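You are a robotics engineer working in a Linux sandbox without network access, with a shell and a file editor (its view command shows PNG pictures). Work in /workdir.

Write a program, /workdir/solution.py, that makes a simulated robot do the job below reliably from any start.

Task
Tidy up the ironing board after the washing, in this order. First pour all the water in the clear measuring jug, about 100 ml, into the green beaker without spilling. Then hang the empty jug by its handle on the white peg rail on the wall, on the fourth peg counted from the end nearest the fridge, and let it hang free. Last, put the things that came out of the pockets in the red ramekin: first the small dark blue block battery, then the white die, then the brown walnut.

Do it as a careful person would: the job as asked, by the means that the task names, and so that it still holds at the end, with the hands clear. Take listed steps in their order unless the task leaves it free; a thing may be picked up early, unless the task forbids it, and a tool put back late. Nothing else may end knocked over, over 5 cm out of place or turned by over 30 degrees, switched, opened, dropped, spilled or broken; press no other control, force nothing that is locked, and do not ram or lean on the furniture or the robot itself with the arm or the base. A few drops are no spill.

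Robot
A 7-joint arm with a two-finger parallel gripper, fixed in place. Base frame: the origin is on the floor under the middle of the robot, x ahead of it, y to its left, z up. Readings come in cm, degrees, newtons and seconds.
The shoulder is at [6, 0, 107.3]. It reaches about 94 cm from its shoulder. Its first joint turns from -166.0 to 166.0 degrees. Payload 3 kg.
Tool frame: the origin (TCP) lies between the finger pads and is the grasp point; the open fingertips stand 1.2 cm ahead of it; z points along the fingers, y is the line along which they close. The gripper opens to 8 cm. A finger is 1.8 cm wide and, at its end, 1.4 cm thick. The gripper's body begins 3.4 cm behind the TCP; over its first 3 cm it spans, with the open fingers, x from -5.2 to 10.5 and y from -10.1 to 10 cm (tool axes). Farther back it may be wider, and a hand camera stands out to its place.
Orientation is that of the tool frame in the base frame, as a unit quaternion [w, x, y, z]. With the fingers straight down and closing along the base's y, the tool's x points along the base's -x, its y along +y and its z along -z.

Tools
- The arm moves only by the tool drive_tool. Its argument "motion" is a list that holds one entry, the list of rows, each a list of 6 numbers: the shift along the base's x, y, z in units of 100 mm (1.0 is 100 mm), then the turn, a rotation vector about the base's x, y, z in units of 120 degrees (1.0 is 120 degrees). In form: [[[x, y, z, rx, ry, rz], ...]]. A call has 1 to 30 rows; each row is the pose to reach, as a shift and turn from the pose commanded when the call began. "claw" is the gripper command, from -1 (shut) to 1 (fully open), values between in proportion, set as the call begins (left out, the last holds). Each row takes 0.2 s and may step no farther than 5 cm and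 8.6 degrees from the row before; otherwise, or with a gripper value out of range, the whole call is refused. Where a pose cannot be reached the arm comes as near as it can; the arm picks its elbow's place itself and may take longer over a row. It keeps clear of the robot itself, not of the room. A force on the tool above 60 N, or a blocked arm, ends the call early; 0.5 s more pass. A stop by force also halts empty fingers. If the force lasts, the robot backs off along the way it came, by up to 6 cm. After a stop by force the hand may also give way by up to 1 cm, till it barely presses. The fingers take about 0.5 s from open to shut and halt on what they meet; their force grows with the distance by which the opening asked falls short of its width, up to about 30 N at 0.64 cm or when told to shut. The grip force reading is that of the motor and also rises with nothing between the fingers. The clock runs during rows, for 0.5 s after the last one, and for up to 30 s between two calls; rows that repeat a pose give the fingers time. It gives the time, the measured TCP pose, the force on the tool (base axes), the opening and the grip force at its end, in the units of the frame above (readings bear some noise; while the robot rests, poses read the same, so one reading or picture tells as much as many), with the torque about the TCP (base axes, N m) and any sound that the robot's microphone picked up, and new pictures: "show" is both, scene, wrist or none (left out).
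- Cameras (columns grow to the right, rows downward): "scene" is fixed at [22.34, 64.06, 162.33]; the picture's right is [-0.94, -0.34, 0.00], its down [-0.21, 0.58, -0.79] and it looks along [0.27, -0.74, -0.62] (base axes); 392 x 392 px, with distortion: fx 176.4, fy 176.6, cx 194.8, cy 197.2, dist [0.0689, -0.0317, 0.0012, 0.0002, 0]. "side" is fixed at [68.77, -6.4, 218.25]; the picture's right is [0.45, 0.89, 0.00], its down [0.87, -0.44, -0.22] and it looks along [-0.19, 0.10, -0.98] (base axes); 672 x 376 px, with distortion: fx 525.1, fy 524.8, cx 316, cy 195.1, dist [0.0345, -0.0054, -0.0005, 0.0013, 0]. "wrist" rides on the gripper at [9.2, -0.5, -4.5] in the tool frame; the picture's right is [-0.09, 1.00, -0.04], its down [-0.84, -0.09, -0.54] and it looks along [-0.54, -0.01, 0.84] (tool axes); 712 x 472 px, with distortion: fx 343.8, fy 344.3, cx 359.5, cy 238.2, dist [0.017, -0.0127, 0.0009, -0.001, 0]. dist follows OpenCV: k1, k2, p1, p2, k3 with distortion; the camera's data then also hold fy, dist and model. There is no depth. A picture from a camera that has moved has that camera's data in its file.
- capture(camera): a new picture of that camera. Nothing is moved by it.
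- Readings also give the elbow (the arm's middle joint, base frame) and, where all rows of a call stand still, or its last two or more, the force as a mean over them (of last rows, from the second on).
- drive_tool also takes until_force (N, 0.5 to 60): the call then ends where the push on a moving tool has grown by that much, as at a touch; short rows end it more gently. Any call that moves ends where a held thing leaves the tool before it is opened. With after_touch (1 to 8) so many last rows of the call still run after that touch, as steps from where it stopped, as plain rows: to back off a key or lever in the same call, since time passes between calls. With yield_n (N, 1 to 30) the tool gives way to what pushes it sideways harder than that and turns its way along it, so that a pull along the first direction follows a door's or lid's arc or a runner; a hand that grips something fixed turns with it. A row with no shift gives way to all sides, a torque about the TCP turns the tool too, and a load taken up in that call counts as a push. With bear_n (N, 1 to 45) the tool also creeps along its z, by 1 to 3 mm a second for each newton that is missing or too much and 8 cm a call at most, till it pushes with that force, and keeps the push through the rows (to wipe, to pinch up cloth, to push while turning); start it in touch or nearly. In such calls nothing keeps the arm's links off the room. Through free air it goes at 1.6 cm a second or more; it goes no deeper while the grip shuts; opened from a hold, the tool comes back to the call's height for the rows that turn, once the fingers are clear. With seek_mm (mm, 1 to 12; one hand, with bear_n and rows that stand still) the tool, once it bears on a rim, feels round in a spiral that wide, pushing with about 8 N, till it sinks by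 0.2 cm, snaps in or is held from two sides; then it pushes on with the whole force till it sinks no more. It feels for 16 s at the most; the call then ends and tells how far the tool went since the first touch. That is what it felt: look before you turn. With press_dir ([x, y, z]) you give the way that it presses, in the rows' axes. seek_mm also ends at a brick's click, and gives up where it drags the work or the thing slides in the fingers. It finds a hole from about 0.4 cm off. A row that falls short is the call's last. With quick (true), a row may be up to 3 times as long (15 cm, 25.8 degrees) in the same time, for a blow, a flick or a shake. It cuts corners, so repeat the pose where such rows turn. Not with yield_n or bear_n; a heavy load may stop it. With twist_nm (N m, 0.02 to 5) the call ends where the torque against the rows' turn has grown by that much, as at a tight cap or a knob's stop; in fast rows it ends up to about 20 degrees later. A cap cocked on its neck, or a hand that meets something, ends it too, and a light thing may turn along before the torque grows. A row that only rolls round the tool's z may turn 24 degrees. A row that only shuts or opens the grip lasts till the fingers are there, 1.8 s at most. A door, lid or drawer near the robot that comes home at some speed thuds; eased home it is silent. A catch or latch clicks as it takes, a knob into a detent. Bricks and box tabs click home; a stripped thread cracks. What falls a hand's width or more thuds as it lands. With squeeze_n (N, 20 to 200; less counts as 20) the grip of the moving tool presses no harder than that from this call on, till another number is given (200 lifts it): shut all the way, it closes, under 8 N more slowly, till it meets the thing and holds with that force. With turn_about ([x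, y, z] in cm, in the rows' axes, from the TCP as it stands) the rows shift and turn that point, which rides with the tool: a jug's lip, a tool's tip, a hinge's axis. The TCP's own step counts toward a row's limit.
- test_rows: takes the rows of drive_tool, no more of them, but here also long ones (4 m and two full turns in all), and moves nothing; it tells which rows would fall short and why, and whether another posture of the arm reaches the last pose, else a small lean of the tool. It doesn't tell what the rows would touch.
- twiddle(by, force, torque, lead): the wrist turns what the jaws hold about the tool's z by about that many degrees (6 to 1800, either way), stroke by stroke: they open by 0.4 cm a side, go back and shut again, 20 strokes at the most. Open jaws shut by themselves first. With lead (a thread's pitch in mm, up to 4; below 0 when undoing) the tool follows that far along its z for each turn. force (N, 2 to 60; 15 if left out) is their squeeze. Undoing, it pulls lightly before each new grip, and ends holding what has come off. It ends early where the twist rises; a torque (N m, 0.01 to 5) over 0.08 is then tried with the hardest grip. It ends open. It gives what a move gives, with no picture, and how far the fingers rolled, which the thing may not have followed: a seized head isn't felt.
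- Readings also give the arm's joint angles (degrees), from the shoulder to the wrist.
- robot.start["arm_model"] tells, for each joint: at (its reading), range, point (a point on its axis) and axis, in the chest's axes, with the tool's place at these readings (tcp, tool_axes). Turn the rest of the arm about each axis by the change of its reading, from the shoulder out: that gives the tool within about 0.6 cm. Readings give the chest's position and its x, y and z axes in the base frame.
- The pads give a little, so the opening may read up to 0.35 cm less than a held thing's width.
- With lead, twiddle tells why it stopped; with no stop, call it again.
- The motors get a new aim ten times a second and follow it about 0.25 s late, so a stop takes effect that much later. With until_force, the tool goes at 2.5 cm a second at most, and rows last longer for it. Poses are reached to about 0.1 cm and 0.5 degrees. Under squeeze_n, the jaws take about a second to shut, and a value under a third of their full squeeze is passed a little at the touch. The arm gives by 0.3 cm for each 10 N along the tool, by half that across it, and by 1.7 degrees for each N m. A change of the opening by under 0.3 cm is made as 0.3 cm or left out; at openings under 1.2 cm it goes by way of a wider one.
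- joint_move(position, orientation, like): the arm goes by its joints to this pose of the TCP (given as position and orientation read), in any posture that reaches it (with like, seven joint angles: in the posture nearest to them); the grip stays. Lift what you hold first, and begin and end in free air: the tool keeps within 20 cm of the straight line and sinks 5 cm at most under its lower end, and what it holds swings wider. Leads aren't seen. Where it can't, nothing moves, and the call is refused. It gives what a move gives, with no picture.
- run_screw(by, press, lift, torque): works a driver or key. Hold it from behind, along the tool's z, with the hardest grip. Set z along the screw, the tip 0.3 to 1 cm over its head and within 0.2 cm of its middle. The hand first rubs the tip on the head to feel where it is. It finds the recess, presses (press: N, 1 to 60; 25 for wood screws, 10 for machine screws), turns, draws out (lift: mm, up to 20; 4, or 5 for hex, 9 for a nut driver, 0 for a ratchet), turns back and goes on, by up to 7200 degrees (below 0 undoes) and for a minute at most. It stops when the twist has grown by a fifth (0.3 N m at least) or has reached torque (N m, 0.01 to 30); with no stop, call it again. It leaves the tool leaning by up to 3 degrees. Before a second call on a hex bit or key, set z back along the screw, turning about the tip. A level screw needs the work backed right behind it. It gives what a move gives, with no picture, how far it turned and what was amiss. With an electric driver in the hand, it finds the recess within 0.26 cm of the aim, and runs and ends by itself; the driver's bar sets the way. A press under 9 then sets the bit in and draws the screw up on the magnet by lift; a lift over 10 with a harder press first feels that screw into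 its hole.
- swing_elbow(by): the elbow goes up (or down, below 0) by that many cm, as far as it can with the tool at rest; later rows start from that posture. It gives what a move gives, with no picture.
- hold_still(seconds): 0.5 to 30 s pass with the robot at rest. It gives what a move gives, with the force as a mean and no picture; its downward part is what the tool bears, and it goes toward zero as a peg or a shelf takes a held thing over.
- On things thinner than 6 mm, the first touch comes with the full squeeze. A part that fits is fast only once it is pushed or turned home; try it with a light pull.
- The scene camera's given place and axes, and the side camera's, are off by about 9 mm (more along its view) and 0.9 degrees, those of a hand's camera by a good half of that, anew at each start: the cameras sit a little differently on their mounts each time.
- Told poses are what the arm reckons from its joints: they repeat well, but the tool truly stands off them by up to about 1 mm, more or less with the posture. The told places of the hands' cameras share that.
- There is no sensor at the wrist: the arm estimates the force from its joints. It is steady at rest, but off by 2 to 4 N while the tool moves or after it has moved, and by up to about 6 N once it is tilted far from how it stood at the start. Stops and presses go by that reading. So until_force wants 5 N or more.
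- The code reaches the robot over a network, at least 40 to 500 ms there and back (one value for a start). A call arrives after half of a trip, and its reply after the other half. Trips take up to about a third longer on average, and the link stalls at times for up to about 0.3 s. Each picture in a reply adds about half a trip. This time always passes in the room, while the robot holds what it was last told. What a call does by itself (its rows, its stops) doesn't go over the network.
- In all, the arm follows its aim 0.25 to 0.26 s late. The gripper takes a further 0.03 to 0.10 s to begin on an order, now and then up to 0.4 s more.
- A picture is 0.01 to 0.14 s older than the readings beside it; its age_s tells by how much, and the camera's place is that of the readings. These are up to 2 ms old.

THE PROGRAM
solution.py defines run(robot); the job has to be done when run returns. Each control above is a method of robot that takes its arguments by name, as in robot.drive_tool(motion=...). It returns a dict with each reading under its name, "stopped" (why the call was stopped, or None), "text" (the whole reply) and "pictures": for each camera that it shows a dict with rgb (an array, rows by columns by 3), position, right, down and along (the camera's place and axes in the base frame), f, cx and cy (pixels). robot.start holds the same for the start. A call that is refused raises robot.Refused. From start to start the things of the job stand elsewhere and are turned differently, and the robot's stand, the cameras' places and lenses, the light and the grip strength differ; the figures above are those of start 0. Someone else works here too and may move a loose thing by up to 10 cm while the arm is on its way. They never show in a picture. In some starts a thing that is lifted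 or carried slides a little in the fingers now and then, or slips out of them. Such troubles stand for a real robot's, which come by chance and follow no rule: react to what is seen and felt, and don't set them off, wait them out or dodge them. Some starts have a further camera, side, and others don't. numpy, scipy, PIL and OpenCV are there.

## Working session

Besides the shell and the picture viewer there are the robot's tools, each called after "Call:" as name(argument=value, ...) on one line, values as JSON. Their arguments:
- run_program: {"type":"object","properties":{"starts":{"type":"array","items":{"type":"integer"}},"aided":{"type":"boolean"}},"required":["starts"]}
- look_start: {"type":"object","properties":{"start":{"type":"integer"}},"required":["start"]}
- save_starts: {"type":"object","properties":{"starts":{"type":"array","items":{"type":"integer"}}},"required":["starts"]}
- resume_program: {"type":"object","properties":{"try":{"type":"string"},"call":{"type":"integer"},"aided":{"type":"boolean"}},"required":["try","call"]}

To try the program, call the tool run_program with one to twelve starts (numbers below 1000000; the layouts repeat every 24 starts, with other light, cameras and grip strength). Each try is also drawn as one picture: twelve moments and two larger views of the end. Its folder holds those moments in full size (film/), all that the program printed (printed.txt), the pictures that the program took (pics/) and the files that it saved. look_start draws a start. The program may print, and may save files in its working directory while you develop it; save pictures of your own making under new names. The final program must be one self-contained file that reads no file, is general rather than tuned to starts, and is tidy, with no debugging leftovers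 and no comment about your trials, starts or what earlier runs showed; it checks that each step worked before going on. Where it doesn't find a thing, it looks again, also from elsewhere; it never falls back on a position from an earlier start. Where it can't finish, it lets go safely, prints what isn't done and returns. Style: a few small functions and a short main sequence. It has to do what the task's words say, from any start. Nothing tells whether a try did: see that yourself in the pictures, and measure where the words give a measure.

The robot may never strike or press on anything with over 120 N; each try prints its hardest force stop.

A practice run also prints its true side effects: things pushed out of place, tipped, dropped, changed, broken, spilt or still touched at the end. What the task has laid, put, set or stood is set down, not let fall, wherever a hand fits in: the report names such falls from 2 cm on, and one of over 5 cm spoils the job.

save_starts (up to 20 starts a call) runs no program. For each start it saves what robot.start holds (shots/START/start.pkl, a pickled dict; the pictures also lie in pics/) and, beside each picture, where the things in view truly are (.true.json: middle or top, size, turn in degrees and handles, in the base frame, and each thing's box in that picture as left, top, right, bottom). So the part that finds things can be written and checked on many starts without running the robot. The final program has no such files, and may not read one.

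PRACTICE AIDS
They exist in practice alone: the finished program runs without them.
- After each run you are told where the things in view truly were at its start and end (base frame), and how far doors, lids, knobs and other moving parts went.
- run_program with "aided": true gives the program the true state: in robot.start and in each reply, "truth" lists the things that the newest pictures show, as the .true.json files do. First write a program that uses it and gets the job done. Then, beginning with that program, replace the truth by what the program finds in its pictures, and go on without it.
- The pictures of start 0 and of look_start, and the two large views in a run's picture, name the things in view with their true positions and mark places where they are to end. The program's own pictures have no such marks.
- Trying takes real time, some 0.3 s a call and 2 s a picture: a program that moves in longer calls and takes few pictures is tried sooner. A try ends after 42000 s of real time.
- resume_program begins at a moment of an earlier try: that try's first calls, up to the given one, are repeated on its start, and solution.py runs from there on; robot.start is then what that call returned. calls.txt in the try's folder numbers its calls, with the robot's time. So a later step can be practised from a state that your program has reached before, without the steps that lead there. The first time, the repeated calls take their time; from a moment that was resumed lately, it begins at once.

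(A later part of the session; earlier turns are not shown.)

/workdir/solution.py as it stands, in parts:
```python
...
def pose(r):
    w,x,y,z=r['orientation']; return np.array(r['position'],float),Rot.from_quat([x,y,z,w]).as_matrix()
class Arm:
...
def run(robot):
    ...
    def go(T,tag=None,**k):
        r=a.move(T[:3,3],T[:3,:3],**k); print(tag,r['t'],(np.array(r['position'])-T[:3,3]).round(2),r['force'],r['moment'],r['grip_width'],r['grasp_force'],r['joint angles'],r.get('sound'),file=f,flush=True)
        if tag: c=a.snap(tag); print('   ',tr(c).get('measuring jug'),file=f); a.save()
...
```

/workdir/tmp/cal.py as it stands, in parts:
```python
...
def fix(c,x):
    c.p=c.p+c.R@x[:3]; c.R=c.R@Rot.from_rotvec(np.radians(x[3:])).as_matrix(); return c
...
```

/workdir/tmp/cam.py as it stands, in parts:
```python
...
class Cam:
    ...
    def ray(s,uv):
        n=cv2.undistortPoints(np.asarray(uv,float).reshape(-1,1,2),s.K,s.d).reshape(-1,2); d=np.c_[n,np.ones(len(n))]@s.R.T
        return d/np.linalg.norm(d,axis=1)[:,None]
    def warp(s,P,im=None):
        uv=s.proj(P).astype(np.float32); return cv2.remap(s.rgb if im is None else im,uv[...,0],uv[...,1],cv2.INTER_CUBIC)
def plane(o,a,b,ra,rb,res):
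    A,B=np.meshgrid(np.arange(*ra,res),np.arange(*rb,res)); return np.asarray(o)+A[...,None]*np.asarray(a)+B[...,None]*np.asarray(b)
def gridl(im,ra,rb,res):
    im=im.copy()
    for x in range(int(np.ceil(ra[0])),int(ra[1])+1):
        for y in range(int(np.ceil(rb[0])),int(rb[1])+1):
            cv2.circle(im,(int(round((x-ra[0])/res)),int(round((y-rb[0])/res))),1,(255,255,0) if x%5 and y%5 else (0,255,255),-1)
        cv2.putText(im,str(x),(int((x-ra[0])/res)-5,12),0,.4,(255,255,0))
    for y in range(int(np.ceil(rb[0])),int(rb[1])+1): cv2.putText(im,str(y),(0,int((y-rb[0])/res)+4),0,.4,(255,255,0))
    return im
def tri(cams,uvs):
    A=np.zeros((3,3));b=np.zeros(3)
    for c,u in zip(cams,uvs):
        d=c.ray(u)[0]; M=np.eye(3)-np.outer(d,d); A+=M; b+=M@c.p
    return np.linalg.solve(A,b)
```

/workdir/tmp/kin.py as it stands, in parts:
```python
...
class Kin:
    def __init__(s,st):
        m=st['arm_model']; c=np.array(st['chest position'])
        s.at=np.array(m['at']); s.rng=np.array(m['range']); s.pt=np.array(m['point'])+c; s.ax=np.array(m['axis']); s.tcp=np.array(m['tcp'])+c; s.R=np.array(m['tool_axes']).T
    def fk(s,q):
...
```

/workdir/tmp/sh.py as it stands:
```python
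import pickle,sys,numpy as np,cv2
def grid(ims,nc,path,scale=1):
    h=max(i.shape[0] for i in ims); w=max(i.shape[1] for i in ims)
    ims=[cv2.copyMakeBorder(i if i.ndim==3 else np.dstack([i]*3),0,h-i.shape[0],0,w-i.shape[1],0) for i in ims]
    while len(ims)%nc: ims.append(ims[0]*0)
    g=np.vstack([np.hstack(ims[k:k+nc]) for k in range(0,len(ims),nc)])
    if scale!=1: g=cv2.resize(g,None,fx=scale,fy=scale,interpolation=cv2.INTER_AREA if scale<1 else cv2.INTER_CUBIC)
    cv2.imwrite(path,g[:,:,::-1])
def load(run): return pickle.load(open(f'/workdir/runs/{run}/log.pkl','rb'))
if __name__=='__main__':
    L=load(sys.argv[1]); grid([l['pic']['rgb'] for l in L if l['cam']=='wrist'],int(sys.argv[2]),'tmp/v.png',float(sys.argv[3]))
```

View /workdir/tmp/v.png

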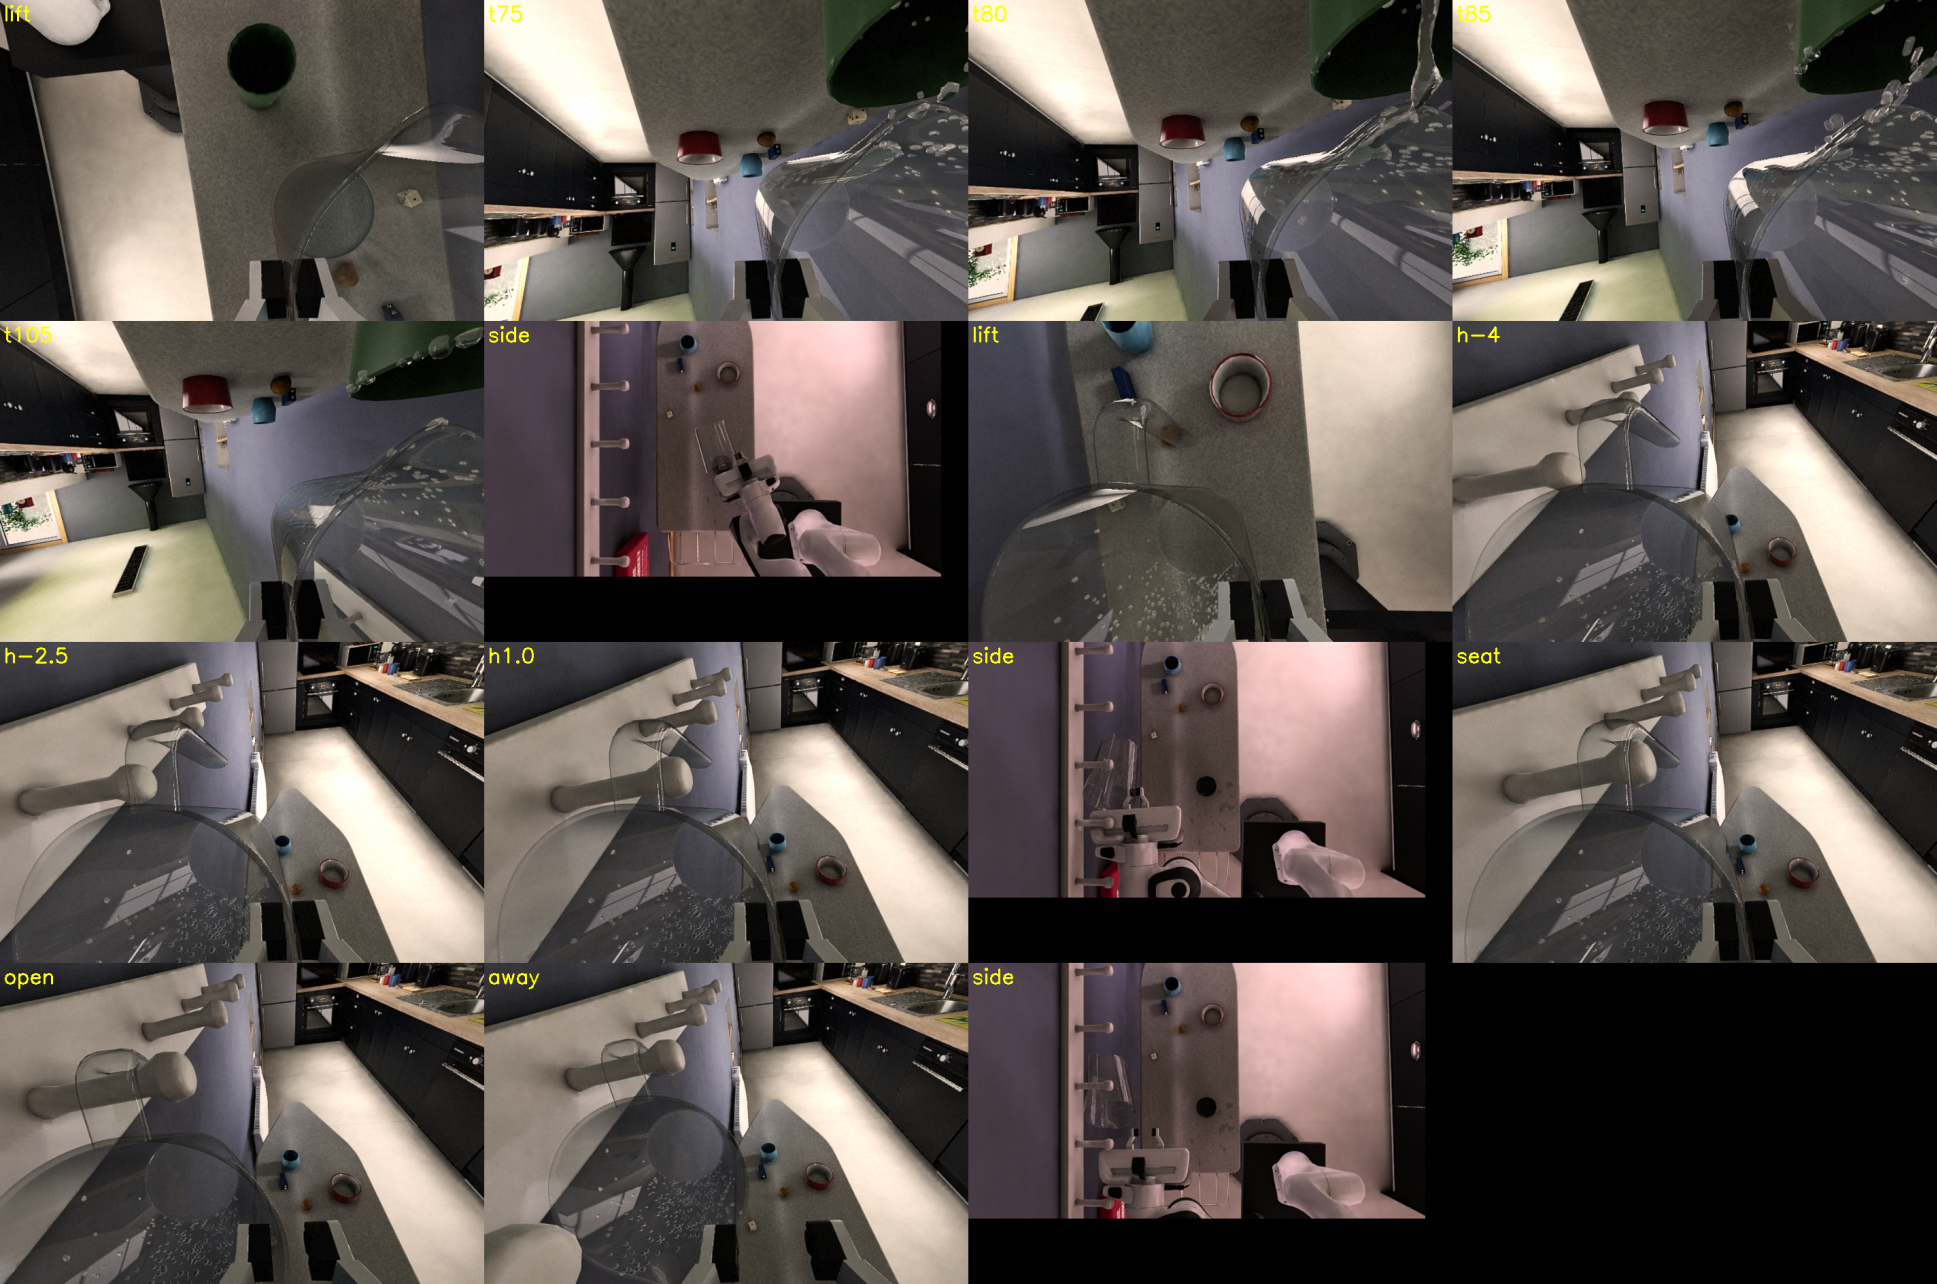

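```bash
cd /workdir; cp solution.py dev/phys1.py
cat > tmp/t1.py <<'E'
import sys; sys.path.insert(0,'tmp')
from cal import *
np.set_printoptions(precision=1,suppress=True)
L=load('004_start8'); x=np.load('tmp/x8.npy'); C=[fix(Cam(l['pic']),x) for l in L if l['cam']=='wrist']
S={i:pickle.load(open(f'shots/{i}/start.pkl','rb')) for i in (2,4,10,8,11)}
c=Cam(S[2]['pictures']['side']); d=c.ray((1797-1344,127))[0]; print('mast foot',c.p+d*(76-c.p[2])/d[2])
c=Cam(S[4]['pictures']['side']); d=c.ray((1158-672,447-376))[0]; print('mast foot',c.p+d*(76-c.p[2])/d[2])
print('head',tri([Cam(S[8]['pictures']['scene']),Cam(S[2]['pictures']['side'])],[(18,150),(1935-1344,0)]))
ims=[]
def g(c,o,a,b,ra,rb,res,al=1.8): ims.append(gridl(cv2.convertScaleAbs(c.warp(plane(o,a,b,ra,rb,res)),alpha=al),ra,rb,res))
X,Y,Z=np.eye(3); r=np.array([65.6,36,88.6])
g(C[12],r+4.2*Z,X,Y,(-6,6),(-6,6),.03); g(C[12],r+.6*Z,X,Y,(-6,6),(-6,6),.03); g(C[5],r+.6*Z,X,Y,(-6,6),(-6,6),.03)
d=r-C[14].p; e=np.cross(d,Z); e/=np.linalg.norm(e); g(C[14],r,e,-Z,(-6,6),(-8,4),.03)
k=np.array([78.5,51.7,88.6]); d=k-C[14].p; e=np.cross(d,Z); e/=np.linalg.norm(e); g(C[14],k,e,-Z,(-6,6),(-10,2),.03)
d=k-C[4].p; e=np.cross(d,Z); e/=np.linalg.norm(e); g(C[5],k+6*Z,X,Y,(-6,6),(-6,6),.03)
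K=np.array([36.98,59.91,88.6]); u=np.array([1,.03,0]); n=np.array([-.03,1,0])
D=[fix(Cam(l['pic']),x) for l in load('003_start8') if l['cam']=='wrist']
g(D[2],K+4*n,10*u,-10*Z,(-7,1),(-6,2),.02); g(Cam(S[8]['pictures']['side']),K-30*u,10*n,-10*Z,(-4,4),(-6,2),.02)
grid(ims,4,'tmp/v.png')
E
python3 tmp/t1.py
```

```text
mast foot [-16.1  18.   76. ]
mast foot [-13.9  18.4  76. ]
head [-16.4  24.  154.5]
```

View /workdir/tmp/v.png

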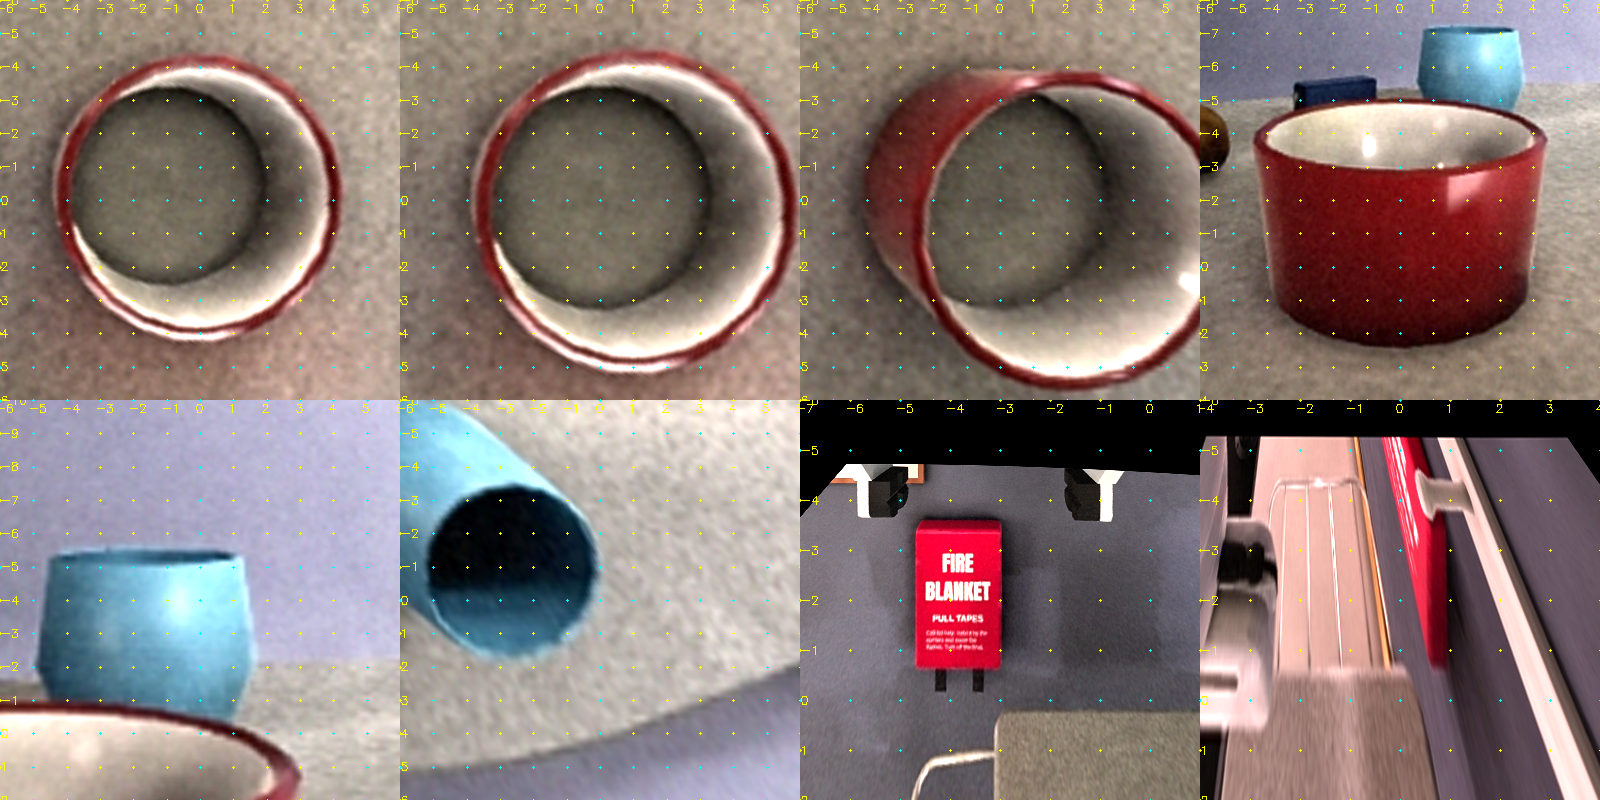

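```bash
cd /workdir
cat > dev/p1_geometry.py <<'E'
"""Pour the jug into the beaker, hang it on the fourth peg, and put the pocket things in the ramekin.

Lengths are in cm and angles in degrees; poses are 4 x 4 matrices in the base frame. Things are found
with the wrist camera, by fitting their outlines to pictures from several sides. Each motion is picked
from many candidates that are first traced with a model of the arm and of its surroundings.
"""
import itertools

import cv2
import numpy as np
from scipy.optimize import least_squares
from scipy.spatial.transform import Rotation

X, Y, Z = np.eye(3)


class Trouble(Exception):
    """A step did not work."""


# ---------------------------------------------------------------- geometry

def shift(x=0.0, y=0.0, z=0.0):
    """Pose of a shift; like the other helpers here it also takes arrays and then gives many poses."""
    offset = np.stack(np.broadcast_arrays(x, y, z), -1)
    pose = np.tile(np.eye(4), offset.shape[:-1] + (1, 1))
    pose[..., :3, 3] = offset
    return pose


def at(point):
    return shift(*np.moveaxis(np.asarray(point, float), -1, 0))


def turn(axis, degrees=1.0):
    vector = np.radians(np.asarray(degrees, float))[..., None] * axis
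    pose = np.tile(np.eye(4), vector.shape[:-1] + (1, 1))
    pose[..., :3, :3] = Rotation.from_rotvec(vector.reshape(-1, 3)).as_matrix().reshape(vector.shape + (3,))
    return pose


def place(pose):
    return pose[..., :3, 3]


def attitude(pose):
    return at(-place(pose)) @ pose


def bearing(vector):
    return np.degrees(np.arctan2(vector[..., 1], vector[..., 0]))


def length(vector):
    return np.linalg.norm(vector, axis=-1)


def apply(pose, points):
    """Points (..., n, 3) carried by poses (..., 4, 4)."""
    return points @ np.swapaxes(pose[..., :3, :3], -1, -2) + pose[..., None, :3, 3]


def difference(start, end):
    """Shift and rotation vector that lead from one pose to another."""
    spin = end[..., :3, :3] @ np.swapaxes(start[..., :3, :3], -1, -2)
    vector = Rotation.from_matrix(spin.reshape(-1, 3, 3)).as_rotvec(degrees=True)
    return place(end) - place(start), vector.reshape(spin.shape[:-1])


def between(start, end, step, step_degrees):
    """Poses on the straight way to `end`, that one included."""
    offset, spin = difference(start, end)
    count = int(max(length(offset).max() / step, length(spin).max() / step_degrees)) + 1
    return [at(place(start) + part * offset) @ turn(spin, part) @ attitude(start)
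            for part in np.arange(1, count + 1) / count]


def combinations(*choices):
    """All combinations of the choices, as one flat array for each."""
    return [axis.ravel() for axis in np.meshgrid(*choices, indexing="ij")]


def span(reach, step):
    return np.arange(-reach, reach + step / 2, step)


inverse = np.linalg.inv
FINGERS_DOWN = turn(Y, 180)


class Solid:
    """A box about a pose, widened in its x-y plane by a radius; with no width it is a cylinder."""

    def __init__(self, pose, half_size, radius=0.0):
        self.into, self.half_size, self.radius = inverse(pose), np.array(half_size, float), radius

    def distance(self, points):
        beyond = np.abs(apply(self.into, points)) - self.half_size
        side = np.hypot(np.maximum(beyond[..., 0], 0), np.maximum(beyond[..., 1], 0)) - self.radius
        end = beyond[..., 2]
        return np.hypot(np.maximum(side, 0), np.maximum(end, 0)) + np.minimum(np.maximum(side, end), 0)


E
cat > dev/p2_arm.py <<'E'
# ---------------------------------------------------------------- the arm

# Balls (x, y, z, radius) that cover the gripper's body and the flange, in the tool frame.
HAND_BALLS = np.array([(0, y, z, 2.2) for y in np.linspace(-8.3, 8.3, 7) for z in (-5.3, -8.8)] + [
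    (-3.6, 0, -6.3, 2.5), (6, 0, -8.5, 1.2), (1.3, -7.3, -13, 2.3), (-1.3, -7.3, -13, 2.3),
    (0, 7.5, -11.5, 1.5), (0, 0, -13.5, 4.9), (0, 0, -19, 5.2), (0, 0, -26, 5.5)])
EASY_RANGE = np.array([(-155, 155), (-90, 90), (-150, 150), (26, 160), (-155, 155), (10, 145), (-203, 113)])
HOME = np.array([0, -22, 0, 85, 0, 117, 0.0])


class ArmModel:
    """Kinematics and clearance of the arm, for many postures (n, 7) at once."""

    def __init__(self, start, camera_mount):
        model, chest = start["arm_model"], np.array(start["chest position"])
        self.zero, self.axes = np.array(model["at"]), np.array(model["axis"])
        self.axes /= length(self.axes)[:, None]
        self.points = np.array(model["point"]) + chest
        self.tool = at(model["tcp"] + chest)
        self.tool[:3, :3] = Rotation.from_matrix(np.transpose(model["tool_axes"])).as_matrix()
        self.shoulder = self.points[0]
        self.hand = np.vstack([HAND_BALLS, [*place(camera_mount @ shift(z=-1.6)), 2.5]])
        self.column = Solid(at(self.shoulder - 20 * Z), (0, 0, 28), 11)

    def forward(self, joints):
        """Tool poses, and a point on each joint's axis with that axis."""
        pose, points, axes = shift(np.zeros(len(joints))), [], []
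        turns = at(self.points) @ turn(self.axes, joints - self.zero) @ at(-self.points)
        for i in range(7):
            points.append(pose[:, :3, :3] @ self.points[i] + place(pose))
            axes.append(pose[:, :3, :3] @ self.axes[i])
            pose = pose @ turns[:, i]
        return pose @ self.tool, np.stack(points, 1), np.stack(axes, 1)

    def solve(self, joints, goal, rounds):
        """Postures near `joints` that reach the goals, and whether they do."""
        for _ in range(rounds):
            pose, points, axes = self.forward(joints)
            offset, spin = difference(pose, goal)
            error = np.hstack([offset / 30, np.radians(spin)])
            effect = np.concatenate([np.cross(axes, place(pose)[:, None] - points) / 30, axes], 2)
            normal = np.swapaxes(effect, 1, 2) @ effect + 1e-3 * np.eye(6)
            step = np.degrees(effect @ np.linalg.solve(normal, error[..., None]))[..., 0]
            joints = joints + step / np.maximum(1, np.abs(step).max(1, keepdims=True) / 20)
            joints[:, 3] = np.maximum(joints[:, 3], 18)
        return joints, length(error) < 0.02

    def postures(self, goals):
        """Postures with different elbow places for the goals, and the goal that each belongs to."""
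        index, swing = combinations(np.arange(len(goals)), (-45, 0, 45))
        seeds = np.tile([0, 20, 0, 85, 0, 75, -45.0], (len(index), 1))
        seeds[:, 0] = bearing(place(goals[index] @ shift(z=-20)) - self.shoulder) + swing
        seeds[:, 2] = -swing
        joints, reached = self.solve(seeds, goals[index], 20)
        joints[:, 6] = (joints[:, 6] + 225) % 360 - 225
        return index[reached], joints[reached]

    def strain(self, joints, solids, opening, load=None):
        """Cost of postures for nearness to joint ends and solids; infinite where they meet one."""
        pose, points, axes = self.forward(joints)
        fingers = [(0, side * (opening / 2 + y), z, 1.0) for side in (-1, 1) for y, z in ((0.6, 0.1), (1.7, -2.2))]
        balls = np.tile(np.vstack([self.hand, fingers]), (len(joints), 1, 1))
        balls = balls if load is None else np.concatenate([balls, load], 1)
        elbow, wrist, bulge = points[:, 3], points[:, 5], 7 * axes[:, 5]
        links = np.stack([wrist, wrist + bulge, wrist + bulge - 12 * axes[:, 4], wrist - 24 * axes[:, 4], elbow], 1)
        centres = np.concatenate([apply(pose, balls[..., :3]), links], 1)
        radii = np.r_[balls[0, :, 3], 7, 7, 6, 8, 11]
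        gaps = np.hstack([solid.distance(centres) - radii for solid in [self.column, *solids]])
        slack = np.minimum(joints - EASY_RANGE[:, 0], EASY_RANGE[:, 1] - joints)
        cost = 3 * np.exp(-np.maximum(gaps, 0) / 0.9).sum(1) + np.exp(-np.maximum(slack, 0) / 12).sum(1)
        return np.where((gaps.min(1) > 0) & (slack.min(1) > 0), cost + (joints[:, 2] / 150) ** 2, np.inf)

    def trace(self, joints, path, solids, opening, load=None):
        """Cost of driving along paths (a list of pose arrays), and the postures at their ends."""
        joints = np.array(np.broadcast_to(joints, (len(path[-1]), 7)))
        worst, travel = np.zeros(len(joints)), np.zeros(len(joints))
        for start, end in zip([self.forward(joints)[0], *path], path):
            for goal in between(start, end, 5, 12):
                live = np.isfinite(worst)
                if not live.any():
                    return worst, joints
                moved, reached = self.solve(joints[live], goal[live], 3)
                strain = self.strain(moved, solids, opening, None if load is None else load[live])
                step = np.abs(moved - joints[live]).max(1)
                worst[live] = np.where(reached & (step < 35), np.maximum(worst[live], strain), np.inf)
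                travel[live] += step
                joints[live] = moved
        return worst + travel / 400, joints


def cheapest(costs, what):
    if not np.isfinite(costs).any():
        raise Trouble(f"there is no clear way to {what}")
    return int(np.argmin(costs))


class Arm:
    """The robot's controls, in terms of poses."""

    def __init__(self, robot):
        self.robot, self.reading = robot, robot.start
        self.mount = inverse(self.pose) @ camera_pose(robot.start["pictures"]["wrist"])
        self.model = ArmModel(robot.start, self.mount)

    @property
    def pose(self):
        spin = Rotation.from_quat(np.roll(self.reading["orientation"], -1)).as_rotvec(degrees=True)
        return at(self.reading["position"]) @ turn(spin)

    @property
    def joints(self):
        return np.array(self.reading["joint angles"], float)

    @property
    def opening(self):
        return self.reading["grip_width"]

    def drive(self, *path, step=3.0, step_degrees=6.0, **options):
        """Drive straight from pose to pose; tell whether the last one was reached unhindered."""
        poses = [pose for start, end in zip([self.pose, *path], path)
                 for pose in between(start, end, step, step_degrees)] + [path[-1]]
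        for first in range(0, len(poses), 30):
            offset, spin = difference(self.pose, np.array(poses[first:first + 30]))
            self.reading = self.robot.drive_tool(motion=[np.hstack([offset / 10, spin / 120]).tolist()], **options)
            offset, spin = difference(self.pose, poses[first:first + 30][-1])
            if self.reading["stopped"] or length(offset) > 0.7 or length(spin) > 2.5:
                return False
        return True

    def go(self, *path, **options):
        if not self.drive(*path, **options):
            raise Trouble(f"the arm did not get through ({self.reading['stopped'] or 'it fell short'})")

    def grip(self, opening, **options):
        self.reading = self.robot.drive_tool(motion=[[[0.0] * 6] * 4], claw=opening / 4 - 1, **options)

    def rest(self, seconds):
        self.reading = self.robot.hold_still(seconds=seconds)

    def travel(self, goal, solids):
        """Go by the joints to a posture, by way of drawn-in ones where the direct way is not clear."""
        start = self.joints
        near, far = (np.r_[q[0] + q[2] * np.cos(np.radians(q[1])), HOME[1:6], q[6]] for q in (start, goal))
        ways = [[start, goal]] + [
            [start, start + a * (near - start), goal + b * (far - goal), goal]
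            for a, b in itertools.product((0.0, 0.25, 0.5, 1.0), repeat=2)]
        costs = [self.model.strain(np.vstack([np.linspace(a, b, 30) for a, b in zip(way, way[1:])])[3:],
                                   solids, self.opening).max() + np.abs(np.diff(way, axis=0)).sum() / 400
                 for way in ways]
        way = ways[cheapest(costs, "move the arm")]
        for a, b in zip(way, way[1:]):
            for joints in np.linspace(a, b, int(np.ceil((np.abs(b - a) / ([40] * 6 + [100])).max())) + 1)[1:]:
                pose = self.model.forward(joints[None])[0][0]
                self.reading = self.robot.joint_move(
                    position=place(pose).tolist(), like=joints.tolist(),
                    orientation=np.roll(Rotation.from_matrix(pose[:3, :3]).as_quat(), 1).tolist())
                if self.reading["stopped"]:
                    raise Trouble(f"the arm was stopped ({self.reading['stopped']})")


E
cat > dev/p3_vision.py <<'E'
# ---------------------------------------------------------------- pictures

def camera_pose(picture):
    pose = at(picture["position"])
    axes = np.transpose([picture["right"], picture["down"], picture["along"]])
    pose[:3, :3] = Rotation.from_matrix(axes).as_matrix()
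    return pose


def sample(image, pixels):
    """The image's values at pixels (n, ..., 2); NaN outside of it."""
    flat = np.ascontiguousarray(pixels.reshape(len(pixels), -1, 2), np.float32)
    values = cv2.remap(image, flat, None, cv2.INTER_LINEAR, borderValue=(np.nan,) * 4)
    return values.reshape(pixels.shape[:-1] + image.shape[2:])


class View:
    """An undistorted wrist picture; `log` holds the logarithm of its colours, NaN behind the fingers."""

    def __init__(self, picture, tool, opening, calibration):
        self.told_pose, self.tool, self.calibration = camera_pose(picture), tool, calibration
        self.lens = np.array([[picture["f"], 0, picture["cx"]],
                              [0, picture.get("fy", picture["f"]), picture["cy"]], [0, 0, 1]])
        rgb = np.asarray(picture["rgb"], np.float32)
        maps = cv2.initUndistortRectifyMap(self.lens, np.array(picture.get("dist", [0] * 5), float), None,
                                           self.lens, rgb.shape[1::-1], cv2.CV_32FC1)
        self.rgb = cv2.remap(rgb, *maps, cv2.INTER_CUBIC, borderMode=cv2.BORDER_REPLICATE).clip(0, 255)
        self.free = cv2.remap(np.ones(rgb.shape[:2], np.uint8), *maps, cv2.INTER_NEAREST)
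        for side in (-1, 1):
            finger = np.array([(x, side * (opening / 2 + y), z) for x in (-1.4, 1.4)
                               for y, z in ((-0.5, 1.7), (2, 1.7), (-0.5, -1), (3.3, -2), (0, -3.4), (3.3, -3.4))])
            cv2.fillConvexPoly(self.free, cv2.convexHull(self.project(tool, finger)[0].astype(np.int32)), 0)
        self.log = np.where(self.free[..., None], np.log(self.rgb + 12), np.float32(np.nan))
        self.features = None

    @property
    def pose(self):
        return self.told_pose @ self.calibration.correction

    def project(self, poses, points):
        """Pixels and depths of points that are carried by poses."""
        matrix = (self.lens @ (inverse(self.pose) @ poses)[..., :3, :]).astype(np.float32)
        seen = apply(matrix, np.asarray(points, np.float32))
        depth = np.maximum(seen[..., 2:], 0.5)
        return np.where(seen[..., 2:] > 0, seen[..., :2] / depth, -1e4), depth


class Calibration:
    """The error of the wrist camera's told mounting, found from features seen in several views."""

    def __init__(self):
        self.correction, self.views, self.matches = np.eye(4), [], []

    def add(self, view):
        sift = cv2.SIFT_create(1500, contrastThreshold=0.015)
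        spots, marks = sift.detectAndCompute(view.rgb.mean(2).astype(np.uint8), view.free)
        if len(spots) < 2:
            return
        rays = np.array([(spot.pt[0] - 0.25, spot.pt[1] - 0.25, 1) for spot in spots]) @ inverse(view.lens).T
        view.features = rays / length(rays)[:, None], marks, np.array([spot.size for spot in spots])
        for other in self.views:
            if length(place(view.pose) - place(other.pose)) > 6:
                self.match(view, other)
        self.views.append(view)

    def match(self, first, second):
        """Keep the pairs of rays that nearly meet, away from the robot's own moving body."""
        (rays_a, marks_a, sizes_a), (rays_b, marks_b, sizes_b) = first.features, second.features
        i, j = np.array([(best.queryIdx, best.trainIdx) for best, other in cv2.BFMatcher().knnMatch(marks_a, marks_b, 2)
                         if best.distance < 0.75 * other.distance], int).reshape(-1, 2).T
        a, b = rays_a[i] @ first.pose[:3, :3].T, rays_b[j] @ second.pose[:3, :3].T
        base, normal = place(second.pose) - place(first.pose), np.cross(a, b) + 1e-9
        depth = (np.cross(base, b) * normal).sum(1) / length(normal) ** 2
        points = place(first.pose) + depth[:, None] * a
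        good = (depth > 18) & (np.abs(normal @ base) / length(normal) < 1.5 + 0.025 * depth) & (length(points[:, :2]) > 24)
        if good.any():
            weights = 1 / (1 + (sizes_a[i] + sizes_b[j]) / 12)
            self.matches.append((first.told_pose, second.told_pose, rays_a[i][good], rays_b[j][good], weights[good]))

    def misses(self, error):
        """How far, in about pixels, matched rays miss each other under a mounting error."""
        correction, misses = at(error[:3]) @ turn(error[3:]), [0.5 * error]
        for first, second, rays_a, rays_b, weights in self.matches:
            first, second = first @ correction, second @ correction
            a, b, base = rays_a @ first[:3, :3].T, rays_b @ second[:3, :3].T, place(second) - place(first)
            across = np.cross(base, a)
            misses.append(320 * weights * (across * b).sum(1) / np.hypot(length(across), length(np.cross(base, b))))
        return np.concatenate(misses)

    def update(self):
        error = np.zeros(6)
        for tolerance in (3, 1, 0.4):
            error = least_squares(self.misses, error, loss="cauchy", f_scale=tolerance).x
        self.correction = at(error[:3]) @ turn(error[3:])


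# ---------------------------------------------------------------- fitting outlines
# An outline is an array (strokes, 6, 4): short strokes of points (x, y, z, offset). The offset moves
# a point sideways as the camera sees it, which gives the silhouette of something round.

def strokes(corners, size):
    """A line through corners (x, y, z) or (x, y, z, offset), cut into strokes of about this size."""
    corners = np.array([(*corner, 0)[:4] for corner in corners], float)
    along = np.r_[0, np.cumsum(length(np.diff(corners[:, :3], axis=0)))]
    count = 6 * max(1, round(along[-1] / size))
    spots = (np.arange(count) + 0.5) / count * along[-1]
    return np.stack([np.interp(spots, along, column) for column in corners.T], -1).reshape(-1, 6, 4)


def ring(radius, height, count=49):
    angles = np.linspace(0, 2 * np.pi, count)
    return np.stack([radius * np.cos(angles), radius * np.sin(angles), np.full(count, height)], -1)


def flanks(corners, size):
    """Both silhouettes of something round, given by points on its axis with their radii."""
    one = strokes(corners, size)
    return np.vstack([one, one * (1, 1, 1, -1)])


class EdgeScore:
    """How well an outline at given poses lies on the edges of the views, from 0 to 1.

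    `blur` (pixels) sets the catching range, `contrast` the step that counts half, and `lines` how much
    thin lines count beside steps.
    """

    def __init__(self, views, outline, blur=1.0, contrast=0.06, lines=0.0):
        self.views, self.outline, self.blur, self.contrast, self.lines = views, outline, blur, contrast, lines
        self.images = [cv2.GaussianBlur(view.log, (0, 0), 0.7 * blur) for view in views]

    def strengths(self, view, image, poses):
        shape = (len(poses), *self.outline.shape[:2], -1)
        pixels, depth = (part.reshape(shape) for part in view.project(poses, self.outline[..., :3].reshape(-1, 3)))
        normal = (pixels[:, :, -1:] - pixels[:, :, :1])[..., ::-1] * np.float32([1, -1])
        normal /= length(normal)[..., None] + 1e-6
        if self.outline[..., 3].any():
            aside = ((pixels[:, :, 3:4] - view.lens[:2, 2]) * normal).sum(-1, keepdims=True)
            pixels = pixels + normal * (np.hypot(view.lens[0, 0], aside) * self.outline[..., 3:] / depth)
        left, right = (sample(image, pixels + side * 1.2 * self.blur * normal).mean(2) for side in (-1, 1))
        energy = ((left - right) ** 2).mean(-1)
        if self.lines:
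            energy += self.lines * ((left + right - 2 * sample(image, pixels).mean(2)) ** 2).mean(-1)
        return np.sqrt(energy) / (np.sqrt(energy) + self.contrast)

    def __call__(self, poses):
        scores = []
        for first in range(0, len(poses), 1000):
            each = np.hstack([self.strengths(view, image, poses[first:first + 1000])
                              for view, image in zip(self.views, self.images)])
            scores.append(np.nansum(each, 1) / (0.8 * np.isfinite(each).sum(1) + 0.2 * each.shape[1]))
        return np.concatenate(scores)


def best_of(score, poses):
    return poses[np.argmax(score(poses))]


def refine(score, pose, spread, rounds=7, count=120):
    """Climb to the best pose nearby. `spread`: along x, y, z, about x, y, z, and in size (a fraction)."""
    def varied(changes):
        poses = pose @ at(changes[:, :3]) @ turn(changes[:, 3:6])
        poses[:, :3, :3] *= 1 + changes[:, 6, None, None]
        return poses

    random, middle, spread = np.random.default_rng(0), np.zeros(7), np.array(spread, float)
    for _ in range(rounds):
        changes = np.vstack([middle, middle + spread * random.standard_normal((count, 7))])
        top = changes[np.argsort(-score(varied(changes)))[:count // 10]]
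        middle, spread = top[:count // 20].mean(0), 0.75 * top.std(0) + 0.25 * spread
    return varied(middle[None])[0]


def size_of(pose):
    return length(pose[:3, 0])


def rigid(pose):
    """A fitted pose without its change of size."""
    return pose @ np.diag([1 / size_of(pose)] * 3 + [1])


E
cat > dev/p4_room.py <<'E'
# ---------------------------------------------------------------- board and rail
# Both frames have y toward the wall, so x points to the right as one faces it: to the fridge's end of
# the room. The board's origin is on its top, that of the rail midway between the knobs of its pegs.

BOARD_SIDE = [(-36, 0, 0), (-36, 18.5, 0), (35, 18.5, 0), (42, 17, 0), (70, 4.5, 0), (72, 0, 0)]
BOARD_OUTLINE = np.vstack([strokes(np.multiply(BOARD_SIDE, (1, side, 1)), 9) for side in (-1, 1)])
PEG_PLACES = shift(12.5 * np.arange(2.5, -3, -1))
PEG_NUMBER = 4
PEG_SLOPE = -0.1
PEG_OUTLINE = np.vstack([flanks([(0, y, PEG_SLOPE * y, radius) for y, radius in part], size) for part, size in (
    (((1.6, 0.65), (6.2, 0.65)), 2.3), (((-0.15, 1.08), (0.15, 1.08)), 1))])
PLATE_OUTLINE = np.vstack([strokes([(x, 7.3, -5.7), (x, 7.3, 3.0)], 3) for x in (-37.5, 37.5)] +
                          [strokes([(-37.5, 7.3, z), (37.5, 7.3, z)], 12) for z in (-5.7, 3.0)])


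def find_board(views, shoulder):
    """The ironing board's pose and how well it fits."""
    heading, along, away = combinations(np.arange(-75, 36, 3), np.arange(-39, 61, 3), np.arange(25, 80, 2))
    poses = at(shoulder - 19.5 * Z) @ turn(Z, heading) @ shift(along, away)
    pose = best_of(EdgeScore(views, BOARD_OUTLINE, 5, 0.25), poses)
    pose = refine(EdgeScore(views, BOARD_OUTLINE, 3, 0.2), pose, (3, 1.5, 1.5, 0, 0, 2, 0.02))
    score = EdgeScore(views, BOARD_OUTLINE, 1.5, 0.15)
    pose = refine(score, pose, (1, 0.5, 0.7, 0, 0, 0.7, 0.01))
    return pose, score(pose[None])[0]


E
cat > dev/build.sh <<'E'
#!/bin/bash
cd /workdir; cat dev/p[0-9]*.py > dev/sol.py; cp dev/sol.py solution.py
for f in "$@"; do cat dev/$f.py >> solution.py; done
E
chmod +x dev/build.sh; cat dev/p[0-9]*.py > dev/sol.py
cat > tmp/t3.py <<'E'
import sys,time; sys.path[:0]=['tmp','dev']
from sol import *
from sh import *
np.set_printoptions(precision=2,suppress=True,linewidth=150)
B=pickle.load(open('tmp/boards.pkl','rb'))
def tp(r): return at(r['position'])@turn(Rotation.from_quat(np.roll(r["orientation"], -1)).as_rotvec(degrees=True))
for i in range(12):
    cal=Calibration(); V=[View(l['pic'],tp(l['state']),8,cal) for l in load(f'003_start{i}')[:6]]
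    t=time.time(); p,s=find_board(V[:3],np.array([6,0,107.3])); a,x,y,z=B[i]
    print(i,place(inverse(shift(x,y,z)@turn(Z,a))@p),round(bearing(p[:3,0])-a,1),size_of(p).round(3),s.round(2),round(time.time()-t,1))
E
python3 tmp/t3.py
```

```text
0 [  6.29 -15.93  -0.43] 0.1 1.012 0.42 1.9
1 [  4.35 -16.71   1.04] -0.4 1.011 0.42 2.0
2 [  3.77 -16.59   1.41] -0.9 0.989 0.46 2.0
3 [  4.6  -15.53   0.48] 1.0 1.018 0.57 1.9
4 [ 24.01 -16.66   0.3 ] 0.3 0.973 0.4 1.8
5 [  3.59 -17.52   0.48] -0.1 1.015 0.52 2.0
6 [ 25.93 -15.71  -0.55] -0.7 1.017 0.38 2.0
7 [  3.89 -16.44   0.35] 0.1 0.993 0.51 1.9
8 [  4.3  -17.76   1.14] 0.3 0.986 0.58 1.9
9 [  3.23 -13.81  -2.35] 0.1 1.023 0.51 1.8
10 [  2.78 -17.55   0.27] 1.0 1.031 0.6 1.7
11 [  5.64 -15.39  -2.78] -0.8 1.028 0.48 1.8
```

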